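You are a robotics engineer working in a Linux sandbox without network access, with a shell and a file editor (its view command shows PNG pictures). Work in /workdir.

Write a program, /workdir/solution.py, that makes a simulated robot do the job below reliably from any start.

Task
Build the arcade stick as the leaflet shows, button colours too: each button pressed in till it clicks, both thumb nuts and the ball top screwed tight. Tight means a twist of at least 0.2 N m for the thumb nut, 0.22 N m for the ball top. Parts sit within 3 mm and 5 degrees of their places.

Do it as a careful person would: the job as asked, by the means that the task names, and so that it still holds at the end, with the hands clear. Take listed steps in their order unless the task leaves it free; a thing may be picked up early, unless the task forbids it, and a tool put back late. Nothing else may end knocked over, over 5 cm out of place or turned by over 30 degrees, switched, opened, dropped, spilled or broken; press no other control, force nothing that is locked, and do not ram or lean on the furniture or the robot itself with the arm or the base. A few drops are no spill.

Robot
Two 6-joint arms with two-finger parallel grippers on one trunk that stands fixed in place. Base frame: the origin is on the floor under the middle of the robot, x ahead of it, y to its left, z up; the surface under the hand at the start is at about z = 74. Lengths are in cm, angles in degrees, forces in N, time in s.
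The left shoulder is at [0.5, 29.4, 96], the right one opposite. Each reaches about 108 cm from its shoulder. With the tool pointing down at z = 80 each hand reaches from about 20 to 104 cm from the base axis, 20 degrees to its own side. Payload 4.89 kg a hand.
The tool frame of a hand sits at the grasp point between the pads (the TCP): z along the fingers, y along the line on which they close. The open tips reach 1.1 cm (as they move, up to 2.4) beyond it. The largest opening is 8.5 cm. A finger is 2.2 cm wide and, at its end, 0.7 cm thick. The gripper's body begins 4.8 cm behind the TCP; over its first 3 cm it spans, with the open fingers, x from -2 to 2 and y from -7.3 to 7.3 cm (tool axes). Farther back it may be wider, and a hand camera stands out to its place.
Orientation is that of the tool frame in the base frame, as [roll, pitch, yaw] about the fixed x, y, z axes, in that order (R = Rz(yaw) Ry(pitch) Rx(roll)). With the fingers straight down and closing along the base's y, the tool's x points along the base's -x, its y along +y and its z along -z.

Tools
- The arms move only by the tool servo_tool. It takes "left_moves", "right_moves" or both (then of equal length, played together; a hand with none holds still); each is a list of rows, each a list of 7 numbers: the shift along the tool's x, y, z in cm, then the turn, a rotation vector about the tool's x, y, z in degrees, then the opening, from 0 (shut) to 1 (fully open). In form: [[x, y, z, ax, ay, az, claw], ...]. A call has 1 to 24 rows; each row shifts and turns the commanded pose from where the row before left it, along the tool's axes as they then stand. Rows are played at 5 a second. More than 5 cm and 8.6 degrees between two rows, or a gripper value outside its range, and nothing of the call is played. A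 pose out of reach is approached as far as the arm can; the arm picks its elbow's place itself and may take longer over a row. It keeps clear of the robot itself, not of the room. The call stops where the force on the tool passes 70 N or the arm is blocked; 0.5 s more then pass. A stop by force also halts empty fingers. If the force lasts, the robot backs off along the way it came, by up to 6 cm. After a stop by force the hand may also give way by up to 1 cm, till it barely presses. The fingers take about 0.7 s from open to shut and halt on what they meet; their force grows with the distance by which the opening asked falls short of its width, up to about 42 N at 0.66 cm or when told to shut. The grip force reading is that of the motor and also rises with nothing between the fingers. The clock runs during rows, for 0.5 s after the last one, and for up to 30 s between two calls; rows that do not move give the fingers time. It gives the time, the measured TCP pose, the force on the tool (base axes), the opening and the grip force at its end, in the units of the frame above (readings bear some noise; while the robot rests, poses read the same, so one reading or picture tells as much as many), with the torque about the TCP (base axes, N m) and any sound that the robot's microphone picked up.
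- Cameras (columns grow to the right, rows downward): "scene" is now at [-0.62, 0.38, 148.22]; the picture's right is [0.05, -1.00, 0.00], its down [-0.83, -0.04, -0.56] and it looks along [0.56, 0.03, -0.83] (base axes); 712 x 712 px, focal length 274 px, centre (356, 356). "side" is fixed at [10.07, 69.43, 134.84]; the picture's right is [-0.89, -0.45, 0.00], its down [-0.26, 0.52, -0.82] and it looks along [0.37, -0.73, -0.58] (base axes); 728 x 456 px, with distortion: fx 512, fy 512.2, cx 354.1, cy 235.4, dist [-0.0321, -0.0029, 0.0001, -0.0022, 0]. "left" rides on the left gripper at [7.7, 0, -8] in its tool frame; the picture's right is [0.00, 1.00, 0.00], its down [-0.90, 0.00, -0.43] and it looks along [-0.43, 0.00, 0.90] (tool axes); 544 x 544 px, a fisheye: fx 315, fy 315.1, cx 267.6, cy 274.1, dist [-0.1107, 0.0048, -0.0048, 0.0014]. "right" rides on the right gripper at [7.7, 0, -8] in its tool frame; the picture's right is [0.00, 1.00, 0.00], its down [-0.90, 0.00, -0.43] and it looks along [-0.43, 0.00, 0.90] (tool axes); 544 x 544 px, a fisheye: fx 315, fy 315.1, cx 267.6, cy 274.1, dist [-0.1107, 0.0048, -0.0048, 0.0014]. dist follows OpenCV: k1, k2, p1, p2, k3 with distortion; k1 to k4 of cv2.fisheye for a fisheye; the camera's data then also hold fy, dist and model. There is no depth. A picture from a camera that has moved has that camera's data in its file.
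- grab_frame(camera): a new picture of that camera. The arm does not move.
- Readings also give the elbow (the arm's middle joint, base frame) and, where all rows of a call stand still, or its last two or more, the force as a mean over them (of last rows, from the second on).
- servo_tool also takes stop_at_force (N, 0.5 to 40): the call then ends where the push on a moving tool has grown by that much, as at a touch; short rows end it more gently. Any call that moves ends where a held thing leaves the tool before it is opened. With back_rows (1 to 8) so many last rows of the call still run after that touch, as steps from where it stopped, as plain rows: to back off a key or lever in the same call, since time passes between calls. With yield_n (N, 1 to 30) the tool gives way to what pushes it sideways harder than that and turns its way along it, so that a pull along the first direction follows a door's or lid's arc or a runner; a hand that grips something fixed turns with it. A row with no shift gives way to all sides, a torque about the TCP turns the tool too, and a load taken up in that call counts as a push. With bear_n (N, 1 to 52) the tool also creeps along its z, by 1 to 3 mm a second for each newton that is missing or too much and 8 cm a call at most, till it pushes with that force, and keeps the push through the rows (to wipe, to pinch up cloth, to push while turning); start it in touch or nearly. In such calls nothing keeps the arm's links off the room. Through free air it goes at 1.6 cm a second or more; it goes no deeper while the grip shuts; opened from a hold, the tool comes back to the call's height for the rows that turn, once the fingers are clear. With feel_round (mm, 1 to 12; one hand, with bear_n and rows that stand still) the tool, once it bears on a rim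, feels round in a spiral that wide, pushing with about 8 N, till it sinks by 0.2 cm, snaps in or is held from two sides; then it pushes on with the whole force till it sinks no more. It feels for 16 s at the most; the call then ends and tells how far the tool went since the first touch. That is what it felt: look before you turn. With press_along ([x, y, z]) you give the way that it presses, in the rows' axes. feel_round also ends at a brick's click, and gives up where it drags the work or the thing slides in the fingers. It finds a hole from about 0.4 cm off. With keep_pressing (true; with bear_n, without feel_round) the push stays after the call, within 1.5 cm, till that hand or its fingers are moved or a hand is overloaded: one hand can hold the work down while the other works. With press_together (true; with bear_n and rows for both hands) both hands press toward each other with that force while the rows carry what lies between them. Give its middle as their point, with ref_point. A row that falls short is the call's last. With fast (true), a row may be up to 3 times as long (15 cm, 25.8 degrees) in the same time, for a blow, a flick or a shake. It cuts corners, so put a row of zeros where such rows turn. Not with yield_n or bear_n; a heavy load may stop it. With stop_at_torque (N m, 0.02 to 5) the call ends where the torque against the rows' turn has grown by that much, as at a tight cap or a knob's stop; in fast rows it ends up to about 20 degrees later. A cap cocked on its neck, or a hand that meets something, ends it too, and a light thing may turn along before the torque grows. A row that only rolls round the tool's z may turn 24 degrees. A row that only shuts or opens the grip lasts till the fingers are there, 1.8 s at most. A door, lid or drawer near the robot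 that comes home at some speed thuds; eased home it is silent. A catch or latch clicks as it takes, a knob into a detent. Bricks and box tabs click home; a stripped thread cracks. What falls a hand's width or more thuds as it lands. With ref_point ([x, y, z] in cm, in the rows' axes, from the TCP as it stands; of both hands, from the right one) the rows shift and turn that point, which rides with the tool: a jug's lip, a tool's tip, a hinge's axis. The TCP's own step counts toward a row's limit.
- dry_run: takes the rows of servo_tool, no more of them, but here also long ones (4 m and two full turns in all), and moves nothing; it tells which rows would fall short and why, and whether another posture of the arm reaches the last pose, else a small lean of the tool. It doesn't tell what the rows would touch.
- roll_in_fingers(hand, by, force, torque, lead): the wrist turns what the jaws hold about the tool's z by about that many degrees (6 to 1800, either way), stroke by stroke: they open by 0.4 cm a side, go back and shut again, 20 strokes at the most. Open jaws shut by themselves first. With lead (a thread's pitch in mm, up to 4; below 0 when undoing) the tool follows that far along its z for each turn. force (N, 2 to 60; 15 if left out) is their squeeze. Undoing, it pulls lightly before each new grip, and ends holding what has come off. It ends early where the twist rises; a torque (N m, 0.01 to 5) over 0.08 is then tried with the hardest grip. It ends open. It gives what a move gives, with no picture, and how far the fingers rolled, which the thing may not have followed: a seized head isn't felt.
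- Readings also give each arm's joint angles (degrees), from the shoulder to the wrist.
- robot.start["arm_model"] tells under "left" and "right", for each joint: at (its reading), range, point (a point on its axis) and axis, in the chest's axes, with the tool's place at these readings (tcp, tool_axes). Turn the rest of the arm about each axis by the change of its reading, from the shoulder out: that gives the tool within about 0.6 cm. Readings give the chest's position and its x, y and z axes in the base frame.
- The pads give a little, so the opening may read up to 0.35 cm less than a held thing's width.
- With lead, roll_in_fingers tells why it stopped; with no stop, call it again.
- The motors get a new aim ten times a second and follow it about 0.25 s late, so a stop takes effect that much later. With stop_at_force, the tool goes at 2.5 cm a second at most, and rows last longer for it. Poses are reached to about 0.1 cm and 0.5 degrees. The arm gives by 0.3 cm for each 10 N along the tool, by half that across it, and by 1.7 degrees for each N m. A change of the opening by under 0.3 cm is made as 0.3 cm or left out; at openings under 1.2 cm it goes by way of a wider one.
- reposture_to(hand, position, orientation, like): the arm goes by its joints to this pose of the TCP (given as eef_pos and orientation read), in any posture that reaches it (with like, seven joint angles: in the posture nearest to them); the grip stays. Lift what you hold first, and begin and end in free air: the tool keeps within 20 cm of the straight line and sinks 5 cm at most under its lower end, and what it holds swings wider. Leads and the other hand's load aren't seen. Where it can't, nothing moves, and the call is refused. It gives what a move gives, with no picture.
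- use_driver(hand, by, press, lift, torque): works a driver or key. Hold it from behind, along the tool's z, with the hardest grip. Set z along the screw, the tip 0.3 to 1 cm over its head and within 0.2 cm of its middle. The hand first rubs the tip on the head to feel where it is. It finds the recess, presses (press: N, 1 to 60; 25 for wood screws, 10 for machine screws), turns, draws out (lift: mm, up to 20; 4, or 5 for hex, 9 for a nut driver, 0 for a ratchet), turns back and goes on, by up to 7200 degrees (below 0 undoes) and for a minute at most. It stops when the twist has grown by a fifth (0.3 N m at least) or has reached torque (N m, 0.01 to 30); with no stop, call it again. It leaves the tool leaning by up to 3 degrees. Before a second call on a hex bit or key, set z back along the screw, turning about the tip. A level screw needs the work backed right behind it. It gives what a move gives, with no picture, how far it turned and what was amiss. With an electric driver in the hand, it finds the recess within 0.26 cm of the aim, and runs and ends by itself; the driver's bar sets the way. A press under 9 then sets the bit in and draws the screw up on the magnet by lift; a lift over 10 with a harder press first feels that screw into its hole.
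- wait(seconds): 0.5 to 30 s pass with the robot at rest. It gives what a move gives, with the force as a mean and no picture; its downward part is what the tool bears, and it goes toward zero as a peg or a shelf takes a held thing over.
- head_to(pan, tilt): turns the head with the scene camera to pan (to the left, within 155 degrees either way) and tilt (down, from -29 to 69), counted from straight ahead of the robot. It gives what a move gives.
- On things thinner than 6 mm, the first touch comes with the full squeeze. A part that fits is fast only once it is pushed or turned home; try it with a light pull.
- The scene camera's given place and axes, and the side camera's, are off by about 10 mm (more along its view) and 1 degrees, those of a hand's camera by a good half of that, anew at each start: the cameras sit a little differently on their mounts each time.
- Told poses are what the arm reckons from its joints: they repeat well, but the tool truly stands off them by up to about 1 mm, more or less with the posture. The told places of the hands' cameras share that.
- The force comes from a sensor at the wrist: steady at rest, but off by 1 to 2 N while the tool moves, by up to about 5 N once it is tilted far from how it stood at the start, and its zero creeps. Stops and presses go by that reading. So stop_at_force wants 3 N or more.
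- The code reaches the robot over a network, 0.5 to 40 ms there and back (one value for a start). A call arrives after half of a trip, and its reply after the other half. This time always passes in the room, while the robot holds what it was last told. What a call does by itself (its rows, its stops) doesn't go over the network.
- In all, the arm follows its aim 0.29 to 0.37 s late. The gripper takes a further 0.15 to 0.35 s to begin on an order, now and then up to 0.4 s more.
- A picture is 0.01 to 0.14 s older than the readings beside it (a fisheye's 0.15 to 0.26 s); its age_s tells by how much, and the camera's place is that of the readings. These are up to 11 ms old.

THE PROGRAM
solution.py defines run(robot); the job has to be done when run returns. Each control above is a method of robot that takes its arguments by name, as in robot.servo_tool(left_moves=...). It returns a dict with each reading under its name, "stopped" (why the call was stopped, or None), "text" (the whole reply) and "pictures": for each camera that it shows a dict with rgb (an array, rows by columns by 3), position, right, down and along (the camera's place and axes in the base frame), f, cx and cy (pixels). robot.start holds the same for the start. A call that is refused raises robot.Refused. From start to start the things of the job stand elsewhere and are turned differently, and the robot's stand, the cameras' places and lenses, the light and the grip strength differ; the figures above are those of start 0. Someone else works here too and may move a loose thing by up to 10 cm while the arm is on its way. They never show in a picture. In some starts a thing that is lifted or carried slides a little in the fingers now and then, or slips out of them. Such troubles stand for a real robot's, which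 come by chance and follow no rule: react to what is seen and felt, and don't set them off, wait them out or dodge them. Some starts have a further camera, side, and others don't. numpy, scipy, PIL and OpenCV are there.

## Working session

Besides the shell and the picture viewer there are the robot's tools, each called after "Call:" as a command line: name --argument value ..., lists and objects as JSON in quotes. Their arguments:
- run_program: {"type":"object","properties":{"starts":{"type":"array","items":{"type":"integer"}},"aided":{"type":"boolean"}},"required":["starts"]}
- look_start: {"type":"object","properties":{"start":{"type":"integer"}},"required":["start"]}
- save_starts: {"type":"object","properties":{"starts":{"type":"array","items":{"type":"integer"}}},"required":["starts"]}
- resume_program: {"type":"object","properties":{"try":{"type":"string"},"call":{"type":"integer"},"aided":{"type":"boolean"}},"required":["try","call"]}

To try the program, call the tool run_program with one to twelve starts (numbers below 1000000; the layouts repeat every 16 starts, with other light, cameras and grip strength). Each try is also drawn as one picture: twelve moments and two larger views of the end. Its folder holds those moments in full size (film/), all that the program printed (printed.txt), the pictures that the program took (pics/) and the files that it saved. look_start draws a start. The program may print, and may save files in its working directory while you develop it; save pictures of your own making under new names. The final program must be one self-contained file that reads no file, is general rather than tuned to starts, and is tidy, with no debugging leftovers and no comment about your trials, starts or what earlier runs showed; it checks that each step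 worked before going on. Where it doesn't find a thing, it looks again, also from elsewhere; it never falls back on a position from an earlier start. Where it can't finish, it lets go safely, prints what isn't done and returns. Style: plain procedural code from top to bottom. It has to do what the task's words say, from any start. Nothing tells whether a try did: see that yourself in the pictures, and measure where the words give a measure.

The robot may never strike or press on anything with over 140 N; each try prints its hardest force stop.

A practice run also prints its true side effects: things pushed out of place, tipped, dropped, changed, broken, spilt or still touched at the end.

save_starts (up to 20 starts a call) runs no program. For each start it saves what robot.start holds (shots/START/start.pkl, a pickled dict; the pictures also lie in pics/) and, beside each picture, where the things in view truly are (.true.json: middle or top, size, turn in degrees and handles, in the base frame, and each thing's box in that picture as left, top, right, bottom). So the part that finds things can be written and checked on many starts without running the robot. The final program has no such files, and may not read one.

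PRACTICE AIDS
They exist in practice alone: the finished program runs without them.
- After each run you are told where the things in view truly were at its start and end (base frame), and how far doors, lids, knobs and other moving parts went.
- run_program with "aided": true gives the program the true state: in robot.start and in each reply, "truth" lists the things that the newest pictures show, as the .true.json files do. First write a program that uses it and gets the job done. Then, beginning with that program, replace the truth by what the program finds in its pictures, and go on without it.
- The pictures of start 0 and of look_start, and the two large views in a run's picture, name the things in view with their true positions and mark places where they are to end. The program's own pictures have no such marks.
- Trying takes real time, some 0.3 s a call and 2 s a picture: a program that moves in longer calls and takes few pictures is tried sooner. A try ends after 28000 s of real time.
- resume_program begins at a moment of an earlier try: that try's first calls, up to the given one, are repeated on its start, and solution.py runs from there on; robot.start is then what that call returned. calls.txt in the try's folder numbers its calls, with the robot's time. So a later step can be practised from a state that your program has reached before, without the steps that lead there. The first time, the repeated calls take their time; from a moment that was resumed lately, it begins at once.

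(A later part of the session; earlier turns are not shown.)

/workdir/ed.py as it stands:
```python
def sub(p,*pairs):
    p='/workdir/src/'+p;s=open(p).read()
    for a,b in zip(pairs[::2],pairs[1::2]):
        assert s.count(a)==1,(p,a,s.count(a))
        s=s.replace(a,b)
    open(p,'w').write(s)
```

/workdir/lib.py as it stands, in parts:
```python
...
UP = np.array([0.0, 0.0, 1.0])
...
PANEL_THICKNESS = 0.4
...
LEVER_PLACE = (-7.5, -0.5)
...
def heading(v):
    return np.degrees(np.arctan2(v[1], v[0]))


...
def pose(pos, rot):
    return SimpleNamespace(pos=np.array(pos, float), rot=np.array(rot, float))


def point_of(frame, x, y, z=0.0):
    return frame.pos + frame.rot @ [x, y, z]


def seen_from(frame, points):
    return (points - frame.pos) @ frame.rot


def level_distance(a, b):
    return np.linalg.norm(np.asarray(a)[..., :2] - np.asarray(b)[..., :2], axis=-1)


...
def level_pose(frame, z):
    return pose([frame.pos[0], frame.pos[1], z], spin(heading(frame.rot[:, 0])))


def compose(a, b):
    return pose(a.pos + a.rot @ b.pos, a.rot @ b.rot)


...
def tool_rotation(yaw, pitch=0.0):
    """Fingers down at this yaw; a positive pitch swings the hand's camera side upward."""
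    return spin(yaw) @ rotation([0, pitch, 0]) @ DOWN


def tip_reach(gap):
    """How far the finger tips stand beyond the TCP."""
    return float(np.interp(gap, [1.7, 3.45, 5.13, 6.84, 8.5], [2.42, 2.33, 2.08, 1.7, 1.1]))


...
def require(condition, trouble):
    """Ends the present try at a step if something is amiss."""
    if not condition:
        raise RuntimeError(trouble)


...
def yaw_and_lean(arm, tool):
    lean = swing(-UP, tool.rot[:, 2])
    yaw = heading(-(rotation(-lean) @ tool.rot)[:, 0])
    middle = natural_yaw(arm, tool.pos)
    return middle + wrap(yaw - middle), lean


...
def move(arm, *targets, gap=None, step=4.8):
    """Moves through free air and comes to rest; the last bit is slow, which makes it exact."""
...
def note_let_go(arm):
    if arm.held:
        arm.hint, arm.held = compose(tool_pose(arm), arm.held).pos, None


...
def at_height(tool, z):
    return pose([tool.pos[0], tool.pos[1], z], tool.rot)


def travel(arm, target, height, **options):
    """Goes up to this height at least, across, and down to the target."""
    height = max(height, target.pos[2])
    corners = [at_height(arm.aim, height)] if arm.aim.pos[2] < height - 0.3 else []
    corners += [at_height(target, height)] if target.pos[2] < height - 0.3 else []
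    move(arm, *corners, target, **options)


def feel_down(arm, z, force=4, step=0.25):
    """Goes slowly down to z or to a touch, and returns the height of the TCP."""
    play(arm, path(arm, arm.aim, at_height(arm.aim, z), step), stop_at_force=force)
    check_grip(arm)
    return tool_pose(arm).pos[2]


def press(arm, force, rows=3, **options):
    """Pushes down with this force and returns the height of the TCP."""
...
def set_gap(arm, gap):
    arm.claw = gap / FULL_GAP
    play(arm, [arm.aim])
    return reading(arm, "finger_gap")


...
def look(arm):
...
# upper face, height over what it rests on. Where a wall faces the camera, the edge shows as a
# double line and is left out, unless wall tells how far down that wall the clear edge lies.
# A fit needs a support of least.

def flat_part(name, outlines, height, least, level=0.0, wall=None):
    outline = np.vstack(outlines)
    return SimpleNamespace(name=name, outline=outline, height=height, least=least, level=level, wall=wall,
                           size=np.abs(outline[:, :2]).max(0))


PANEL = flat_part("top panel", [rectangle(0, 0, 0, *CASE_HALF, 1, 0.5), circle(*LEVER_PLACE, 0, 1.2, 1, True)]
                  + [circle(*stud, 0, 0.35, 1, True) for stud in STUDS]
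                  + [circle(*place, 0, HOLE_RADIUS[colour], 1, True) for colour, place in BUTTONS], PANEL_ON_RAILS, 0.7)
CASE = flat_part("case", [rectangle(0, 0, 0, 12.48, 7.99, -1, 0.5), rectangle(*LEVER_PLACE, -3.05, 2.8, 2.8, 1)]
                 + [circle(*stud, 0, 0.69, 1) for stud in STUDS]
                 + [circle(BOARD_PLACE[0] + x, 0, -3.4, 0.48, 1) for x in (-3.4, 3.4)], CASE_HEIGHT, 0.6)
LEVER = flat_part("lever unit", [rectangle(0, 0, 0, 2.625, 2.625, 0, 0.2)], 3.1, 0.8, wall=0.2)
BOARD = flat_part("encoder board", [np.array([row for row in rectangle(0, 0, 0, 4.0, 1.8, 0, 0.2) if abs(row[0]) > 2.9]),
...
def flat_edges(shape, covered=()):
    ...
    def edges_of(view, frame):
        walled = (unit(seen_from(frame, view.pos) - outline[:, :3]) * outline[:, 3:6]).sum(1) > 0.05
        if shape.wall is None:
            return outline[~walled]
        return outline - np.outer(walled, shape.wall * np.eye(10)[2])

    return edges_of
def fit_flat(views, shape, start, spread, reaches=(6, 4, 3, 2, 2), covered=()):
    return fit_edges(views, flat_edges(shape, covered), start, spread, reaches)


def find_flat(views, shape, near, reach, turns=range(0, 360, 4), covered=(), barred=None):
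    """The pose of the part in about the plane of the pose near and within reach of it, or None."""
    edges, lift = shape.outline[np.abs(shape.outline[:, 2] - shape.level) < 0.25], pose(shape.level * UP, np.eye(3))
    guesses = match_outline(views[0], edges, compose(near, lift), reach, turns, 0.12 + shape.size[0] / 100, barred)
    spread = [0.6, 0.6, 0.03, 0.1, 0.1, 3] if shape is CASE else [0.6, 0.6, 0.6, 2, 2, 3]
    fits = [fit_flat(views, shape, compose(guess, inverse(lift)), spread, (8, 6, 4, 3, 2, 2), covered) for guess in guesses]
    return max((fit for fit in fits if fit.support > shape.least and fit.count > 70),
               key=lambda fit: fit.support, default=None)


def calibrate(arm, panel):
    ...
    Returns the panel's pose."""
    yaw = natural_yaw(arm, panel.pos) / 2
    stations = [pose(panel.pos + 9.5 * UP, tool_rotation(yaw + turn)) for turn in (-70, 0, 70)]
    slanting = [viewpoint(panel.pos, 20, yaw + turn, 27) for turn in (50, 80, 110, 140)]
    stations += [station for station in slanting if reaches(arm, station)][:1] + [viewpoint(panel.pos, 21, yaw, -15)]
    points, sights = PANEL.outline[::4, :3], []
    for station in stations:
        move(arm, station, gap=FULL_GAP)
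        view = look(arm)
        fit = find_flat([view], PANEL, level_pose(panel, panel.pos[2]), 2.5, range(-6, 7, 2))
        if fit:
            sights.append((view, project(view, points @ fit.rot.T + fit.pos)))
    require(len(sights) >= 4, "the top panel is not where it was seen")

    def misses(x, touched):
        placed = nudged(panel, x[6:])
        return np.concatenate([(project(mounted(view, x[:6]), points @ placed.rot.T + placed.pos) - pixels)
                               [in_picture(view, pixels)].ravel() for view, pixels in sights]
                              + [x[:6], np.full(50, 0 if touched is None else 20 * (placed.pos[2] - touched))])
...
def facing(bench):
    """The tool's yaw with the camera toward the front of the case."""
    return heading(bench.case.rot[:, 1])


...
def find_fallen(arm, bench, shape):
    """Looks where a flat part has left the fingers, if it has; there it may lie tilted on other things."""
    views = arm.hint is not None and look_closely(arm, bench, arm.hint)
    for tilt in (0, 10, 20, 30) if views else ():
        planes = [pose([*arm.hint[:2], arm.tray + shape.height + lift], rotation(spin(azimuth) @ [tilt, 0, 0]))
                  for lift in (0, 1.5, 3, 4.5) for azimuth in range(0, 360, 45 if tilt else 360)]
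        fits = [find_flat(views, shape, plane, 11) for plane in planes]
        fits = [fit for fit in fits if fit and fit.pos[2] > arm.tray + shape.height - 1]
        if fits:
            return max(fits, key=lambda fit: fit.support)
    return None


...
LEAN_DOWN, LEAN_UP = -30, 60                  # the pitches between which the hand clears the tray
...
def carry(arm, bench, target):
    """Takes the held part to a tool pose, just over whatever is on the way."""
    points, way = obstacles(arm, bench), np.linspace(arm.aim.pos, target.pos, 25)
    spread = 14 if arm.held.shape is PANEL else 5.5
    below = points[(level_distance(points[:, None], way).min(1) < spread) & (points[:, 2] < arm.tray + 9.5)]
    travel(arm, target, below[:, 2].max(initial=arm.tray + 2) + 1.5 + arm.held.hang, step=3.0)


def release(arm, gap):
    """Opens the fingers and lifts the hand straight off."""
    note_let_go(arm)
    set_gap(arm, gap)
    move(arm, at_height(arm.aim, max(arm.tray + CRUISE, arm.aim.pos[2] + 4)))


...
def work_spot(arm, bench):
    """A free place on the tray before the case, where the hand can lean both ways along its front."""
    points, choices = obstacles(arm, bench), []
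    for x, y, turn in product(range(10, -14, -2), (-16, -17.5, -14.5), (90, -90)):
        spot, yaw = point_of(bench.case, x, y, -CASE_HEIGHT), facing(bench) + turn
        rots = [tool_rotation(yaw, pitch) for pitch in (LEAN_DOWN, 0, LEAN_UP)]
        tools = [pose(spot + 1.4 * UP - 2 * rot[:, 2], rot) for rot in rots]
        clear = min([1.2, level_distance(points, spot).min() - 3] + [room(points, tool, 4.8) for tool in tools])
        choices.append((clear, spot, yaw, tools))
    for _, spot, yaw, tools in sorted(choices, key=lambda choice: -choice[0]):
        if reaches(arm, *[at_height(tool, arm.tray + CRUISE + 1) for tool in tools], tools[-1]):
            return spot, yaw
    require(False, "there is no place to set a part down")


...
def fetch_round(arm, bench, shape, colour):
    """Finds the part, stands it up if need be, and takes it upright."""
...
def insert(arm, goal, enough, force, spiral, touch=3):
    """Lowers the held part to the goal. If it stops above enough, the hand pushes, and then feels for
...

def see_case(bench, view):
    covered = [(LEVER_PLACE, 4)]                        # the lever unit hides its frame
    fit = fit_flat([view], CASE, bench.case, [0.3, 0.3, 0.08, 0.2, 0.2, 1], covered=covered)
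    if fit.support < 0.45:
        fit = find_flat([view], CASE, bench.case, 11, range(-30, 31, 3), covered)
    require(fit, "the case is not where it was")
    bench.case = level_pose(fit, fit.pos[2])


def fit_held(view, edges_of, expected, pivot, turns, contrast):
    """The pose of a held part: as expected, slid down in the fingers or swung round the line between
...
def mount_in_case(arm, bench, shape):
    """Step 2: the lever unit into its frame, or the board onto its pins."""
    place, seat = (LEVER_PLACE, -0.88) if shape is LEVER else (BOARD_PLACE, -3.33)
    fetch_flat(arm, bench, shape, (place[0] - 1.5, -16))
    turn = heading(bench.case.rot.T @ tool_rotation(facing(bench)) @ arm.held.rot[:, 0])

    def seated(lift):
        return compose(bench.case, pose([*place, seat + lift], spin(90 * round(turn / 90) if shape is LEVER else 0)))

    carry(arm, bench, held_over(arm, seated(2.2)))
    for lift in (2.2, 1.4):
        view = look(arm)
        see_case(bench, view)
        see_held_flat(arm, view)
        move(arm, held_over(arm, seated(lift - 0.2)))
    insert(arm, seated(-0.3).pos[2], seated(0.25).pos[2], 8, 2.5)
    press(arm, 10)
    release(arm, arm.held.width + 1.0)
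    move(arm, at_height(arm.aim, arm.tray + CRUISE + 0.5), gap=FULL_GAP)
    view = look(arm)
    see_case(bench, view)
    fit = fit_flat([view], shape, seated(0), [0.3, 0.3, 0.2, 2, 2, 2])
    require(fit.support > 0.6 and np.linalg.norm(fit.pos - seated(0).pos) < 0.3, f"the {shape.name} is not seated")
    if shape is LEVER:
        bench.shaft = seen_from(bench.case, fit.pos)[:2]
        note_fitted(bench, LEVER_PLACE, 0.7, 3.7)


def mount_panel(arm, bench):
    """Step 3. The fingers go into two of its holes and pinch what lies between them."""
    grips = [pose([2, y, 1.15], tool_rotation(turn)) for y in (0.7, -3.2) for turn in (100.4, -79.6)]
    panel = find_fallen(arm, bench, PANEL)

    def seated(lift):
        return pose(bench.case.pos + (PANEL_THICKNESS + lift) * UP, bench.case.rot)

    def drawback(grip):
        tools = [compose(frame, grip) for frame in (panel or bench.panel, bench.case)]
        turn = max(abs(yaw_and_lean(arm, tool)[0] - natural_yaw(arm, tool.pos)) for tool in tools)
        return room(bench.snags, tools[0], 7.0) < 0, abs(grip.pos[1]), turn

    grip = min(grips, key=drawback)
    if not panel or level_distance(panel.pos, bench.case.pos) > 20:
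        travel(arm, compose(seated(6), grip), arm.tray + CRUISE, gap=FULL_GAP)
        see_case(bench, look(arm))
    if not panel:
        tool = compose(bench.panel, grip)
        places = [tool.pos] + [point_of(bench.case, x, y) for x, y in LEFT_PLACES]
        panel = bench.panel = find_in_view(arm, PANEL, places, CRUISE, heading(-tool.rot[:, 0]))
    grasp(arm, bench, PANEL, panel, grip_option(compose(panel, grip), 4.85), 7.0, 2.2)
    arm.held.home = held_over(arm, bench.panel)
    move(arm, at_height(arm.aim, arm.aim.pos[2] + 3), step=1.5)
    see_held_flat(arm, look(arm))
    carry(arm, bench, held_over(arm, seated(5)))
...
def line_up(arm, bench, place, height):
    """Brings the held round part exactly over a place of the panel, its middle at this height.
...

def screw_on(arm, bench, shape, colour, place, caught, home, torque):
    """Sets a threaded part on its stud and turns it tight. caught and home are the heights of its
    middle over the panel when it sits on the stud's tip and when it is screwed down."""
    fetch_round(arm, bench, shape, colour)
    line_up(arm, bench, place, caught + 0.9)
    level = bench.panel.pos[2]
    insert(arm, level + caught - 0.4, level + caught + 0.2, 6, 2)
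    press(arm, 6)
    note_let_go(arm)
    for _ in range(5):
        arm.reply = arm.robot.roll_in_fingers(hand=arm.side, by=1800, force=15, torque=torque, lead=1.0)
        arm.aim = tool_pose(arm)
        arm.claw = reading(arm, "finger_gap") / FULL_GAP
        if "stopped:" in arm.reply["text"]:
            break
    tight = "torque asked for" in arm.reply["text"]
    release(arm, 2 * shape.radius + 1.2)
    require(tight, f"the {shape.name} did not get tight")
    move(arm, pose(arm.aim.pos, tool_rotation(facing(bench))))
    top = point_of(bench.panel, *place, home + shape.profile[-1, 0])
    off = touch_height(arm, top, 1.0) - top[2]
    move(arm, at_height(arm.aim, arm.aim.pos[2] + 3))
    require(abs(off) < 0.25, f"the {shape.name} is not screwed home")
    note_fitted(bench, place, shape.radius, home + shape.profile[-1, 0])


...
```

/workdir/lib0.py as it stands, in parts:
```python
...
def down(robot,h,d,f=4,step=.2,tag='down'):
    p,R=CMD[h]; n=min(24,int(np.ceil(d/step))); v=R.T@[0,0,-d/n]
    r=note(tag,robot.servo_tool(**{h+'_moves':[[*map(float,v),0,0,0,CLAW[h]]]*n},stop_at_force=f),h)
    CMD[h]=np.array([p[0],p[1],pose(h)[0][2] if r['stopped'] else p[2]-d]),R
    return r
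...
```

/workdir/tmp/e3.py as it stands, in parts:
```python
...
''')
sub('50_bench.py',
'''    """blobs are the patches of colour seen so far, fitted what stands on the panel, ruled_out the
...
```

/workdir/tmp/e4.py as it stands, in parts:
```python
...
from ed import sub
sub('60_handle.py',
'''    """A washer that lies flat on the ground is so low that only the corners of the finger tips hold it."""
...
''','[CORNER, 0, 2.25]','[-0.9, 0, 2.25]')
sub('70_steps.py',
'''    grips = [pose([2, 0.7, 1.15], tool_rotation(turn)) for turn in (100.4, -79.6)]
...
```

View /workdir/tmp/a.png

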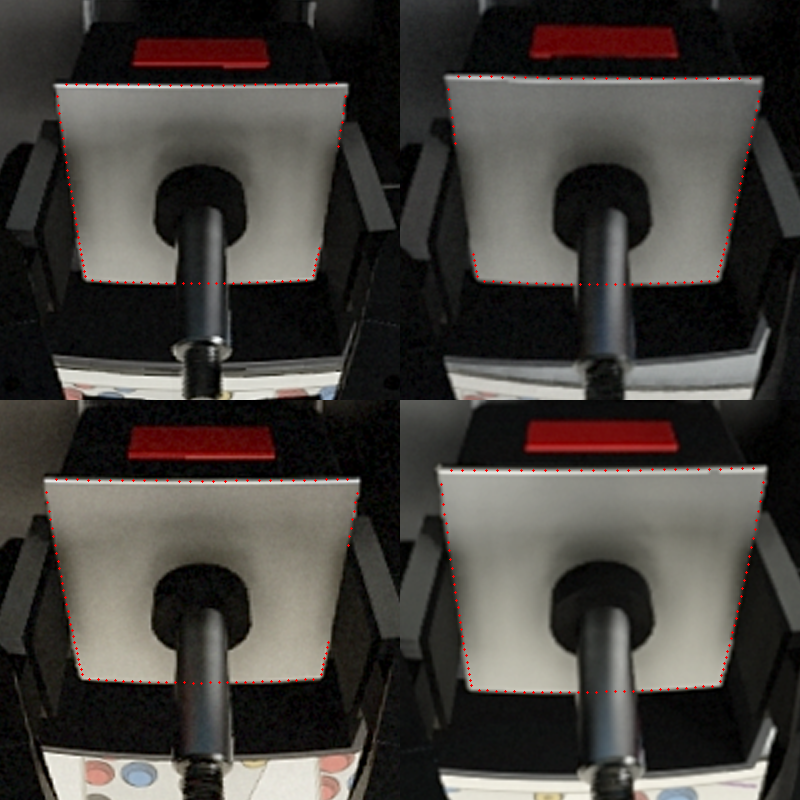

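```bash
cd /workdir; cat > tmp/e1.py <<'E'
from ed import sub
sub('35_flat.py',
"""# double line and is left out, unless wall tells how far down that wall the clear edge lies.
# A fit needs a support of least.
""","""# double line and is left out, unless the part is thin. A fit needs a support of least.
""",
"level=0.0, wall=None):","level=0.0, thin=False):",
"level=level, wall=wall,","level=level, thin=thin,",
"3.1, 0.8, wall=0.2)","3.1, 0.8, thin=True)",
"""        if shape.wall is None:
            return outline[~walled]
        return outline - np.outer(walled, shape.wall * np.eye(10)[2])
""","""        return outline if shape.thin else outline[~walled]
""",
"""    return max((fit for fit in fits if fit.support > shape.least and fit.count > 70),
               key=lambda fit: fit.support, default=None)
""","""    return best_supported(fit for fit in fits if fit.support > shape.least and fit.count > 70)
""",
"""def find_flat(views""","""def best_supported(fits):
    return max(filter(None, fits), key=lambda fit: fit.support, default=None)


def find_flat(views""",
"""        fit = find_flat([view], PANEL, level_pose(panel, panel.pos[2]), 2.5, range(-6, 7, 2))
""","""        fit = best_supported(find_flat([view], PANEL, level_pose(panel, panel.pos[2] + lift), 3.5, range(-6, 7, 2))
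                             for lift in np.linspace(-2.4, 2.4, 7))
""")
sub('50_bench.py',
"""        fits = [fit for fit in fits if fit and fit.pos[2] > arm.tray + shape.height - 1]
        if fits:
            return max(fits, key=lambda fit: fit.support)
""","""        part = best_supported(fit for fit in fits if fit and fit.pos[2] > arm.tray + shape.height - 1)
        if part:
            return part
""")
sub('60_handle.py',
'''    """Takes the held part to a tool pose, just over whatever is on the way."""''',
'''    """Takes the held part to a tool pose, just over whatever is on the way. The hand leans only once it is there."""''',
"""    travel(arm, target, below[:, 2].max(initial=arm.tray + 2) + 1.5 + arm.held.hang, step=3.0)
""","""    height = max(target.pos[2], below[:, 2].max(initial=arm.tray + 2) + 1.5 + arm.held.hang)
    yaw, lean = yaw_and_lean(arm, target)
    if np.linalg.norm(lean) > 25:
        travel(arm, pose([*target.pos[:2], height], tool_rotation(yaw)), height, step=3.0)
    travel(arm, target, height, step=3.0)
""",
"""for pitch in (LEAN_DOWN, 0, LEAN_UP)]""","""for pitch in (0, LEAN_DOWN, LEAN_UP)]""")
sub('70_steps.py',
'''def see_case(bench, view):
    covered = [(LEVER_PLACE, 4)]                        # the lever unit hides its frame
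    fit = fit_flat([view], CASE, bench.case, [0.3, 0.3, 0.08, 0.2, 0.2, 1], covered=covered)
    if fit.support < 0.45:
        fit = find_flat([view], CASE, bench.case, 11, range(-30, 31, 3), covered)
    require(fit, "the case is not where it was")
    bench.case = level_pose(fit, fit.pos[2])
''','''def see_case(bench, view):
    """The case as this view shows it. The search is short, as the rim's inner edge looks like its outer one."""
    covered = [(LEVER_PLACE, 4)]                        # the lever unit hides its frame
    fit = fit_flat([view], CASE, bench.case, [0.08, 0.08, 0.03, 0, 0, 0.1], (3, 2, 2), covered)
    if fit.support < 0.3:
        fit = find_flat([view], CASE, bench.case, 11, range(-30, 31, 3), covered)
        require(fit, "the case is not where it was")
        bench.case = level_pose(fit, bench.case.pos[2])
    return level_pose(fit, bench.case.pos[2])
''',
"""    turn = heading(bench.case.rot.T @ tool_rotation(facing(bench)) @ arm.held.rot[:, 0])

    def seated(lift):
        return compose(bench.case, pose(""","""    case = bench.case
    turn = heading(case.rot.T @ tool_rotation(facing(bench)) @ arm.held.rot[:, 0])

    def seated(lift):
        return compose(case, pose(""",
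"""        view = look(arm)
        see_case(bench, view)
        see_held_flat""","""        view = look(arm)
        case = see_case(bench, view)
        see_held_flat""",
"""    see_case(bench, view)
    fit = fit_flat([view], shape, seated(0), [0.3, 0.3, 0.2, 2, 2, 2])
    require(fit.support > 0.6 and np.linalg.norm(fit.pos - seated(0).pos) < 0.3, f"the {shape.name} is not seated")
    if shape is LEVER:
        bench.shaft = seen_from(bench.case, fit.pos)[:2]
""","""    case = see_case(bench, view)
    fit = fit_flat([view], shape, seated(0), [0.3, 0.3, 0.2, 2, 2, 2])
    require(fit.support > 0.6 and np.abs(fit.pos - seated(0).pos).max() < 0.3, f"the {shape.name} is not seated")
    if shape is LEVER:
""",
"""    panel = find_fallen(arm, bench, PANEL)

    def seated(lift):
        return pose(bench.case.pos + (PANEL_THICKNESS + lift) * UP, bench.case.rot)
""","""    case, panel = bench.case, find_fallen(arm, bench, PANEL)

    def seated(lift):
        return at_height(case, case.pos[2] + PANEL_THICKNESS + lift)
""",
"for frame in (panel or bench.panel, bench.case)]","for frame in (panel or bench.panel, case)]",
"level_distance(panel.pos, bench.case.pos) > 20:","level_distance(panel.pos, case.pos) > 20:",
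"        see_case(bench, look(arm))\n","        case = see_case(bench, look(arm))\n",
'''def screw_on(arm, bench, shape, colour, place, caught, home, torque):
    """Sets a threaded part on its stud and turns it tight. caught and home are the heights of its
    middle over the panel when it sits on the stud's tip and when it is screwed down."""
    fetch_round(arm, bench, shape, colour)
    line_up(arm, bench, place, caught + 0.9)
    level = bench.panel.pos[2]
    insert(arm, level + caught - 0.4, level + caught + 0.2, 6, 2)
    press(arm, 6)
    note_let_go(arm)
    for _ in range(5):
''','''def grip_again(arm, shape, height):
    """Shuts the fingers where the part was left, as for a middle this high. Returns whether it is between them."""
    width = 2 * shape.radius
    tool = pose([*arm.hint[:2], height + tip_reach(width) - shape.depth], tool_rotation(yaw_and_lean(arm, arm.aim)[0]))
    move(arm, at_height(tool, max(tool.pos[2], arm.aim.pos[2])), gap=width + 1.4)
    if feel_down(arm, tool.pos[2], 5, 0.4) < tool.pos[2] + 0.35 and abs(set_gap(arm, 0) - width) < 0.4:
        return True
    release(arm, width + 1.4)
    return False


def screw_on(arm, bench, shape, colour, place, caught, home, torque):
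    """Sets a threaded part on its stud and turns it tight. caught and home are the heights of its
    middle over the panel when it sits on the stud's tip and when it is screwed down."""
    level = bench.panel.pos[2]
    left_on_stud = arm.hint is not None and level_distance(arm.hint, point_of(bench.panel, *place)) < 0.6
    if not (left_on_stud and grip_again(arm, shape, level + home)):
        fetch_round(arm, bench, shape, colour)
        line_up(arm, bench, place, caught + 0.9)
        insert(arm, level + caught - 0.4, level + caught + 0.2, 6, 2)
        press(arm, 6)
        note_let_go(arm)
    for _ in range(5):
''',
"""        if "stopped:" in arm.reply["text"]:
            break
    tight""","""        if "stopped:" in arm.reply["text"]:
            break
        require(grip_again(arm, shape, level + home), f"the {shape.name} has left its stud")    # the fingers creep up it
    tight""")
E
./py tmp/e1.py; ./mk.sh; python3 undef.py lib.py | grep -v "unused local"; grep -n "bench.shaft" src/*.py
```

```text
unused globals ['BOARD', 'get_bearings', 'mount_button', 'mount_in_case', 'mount_panel', 'mount_sleeve', 'mount_washer', 'new_arm', 'new_bench', 'screw_on', 'take_over']
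src/70_steps.py:253:    shaft = see_on_panel(arm, bench, SHAFT, bench.shaft, 1.85)
src/70_steps.py:255:        bench.shaft = shaft.pos[:2]
src/70_steps.py:257:    line_up(arm, bench, bench.shaft, 5.7)
src/70_steps.py:261:    sleeve = see_on_panel(arm, bench, SLEEVE, bench.shaft, 1.1)
src/70_steps.py:267:    sleeve = see_on_panel(arm, bench, SLEEVE, bench.shaft, 1.1)
src/70_steps.py:268:    place = sleeve.pos[:2] if sleeve.support > 0.35 else bench.shaft
src/90_run.py:35:              ("ball top", right, lambda arm, _: screw_on(arm, bench, BALL, "red", bench.shaft, 5.0, 4.3, 0.3), ()),
```

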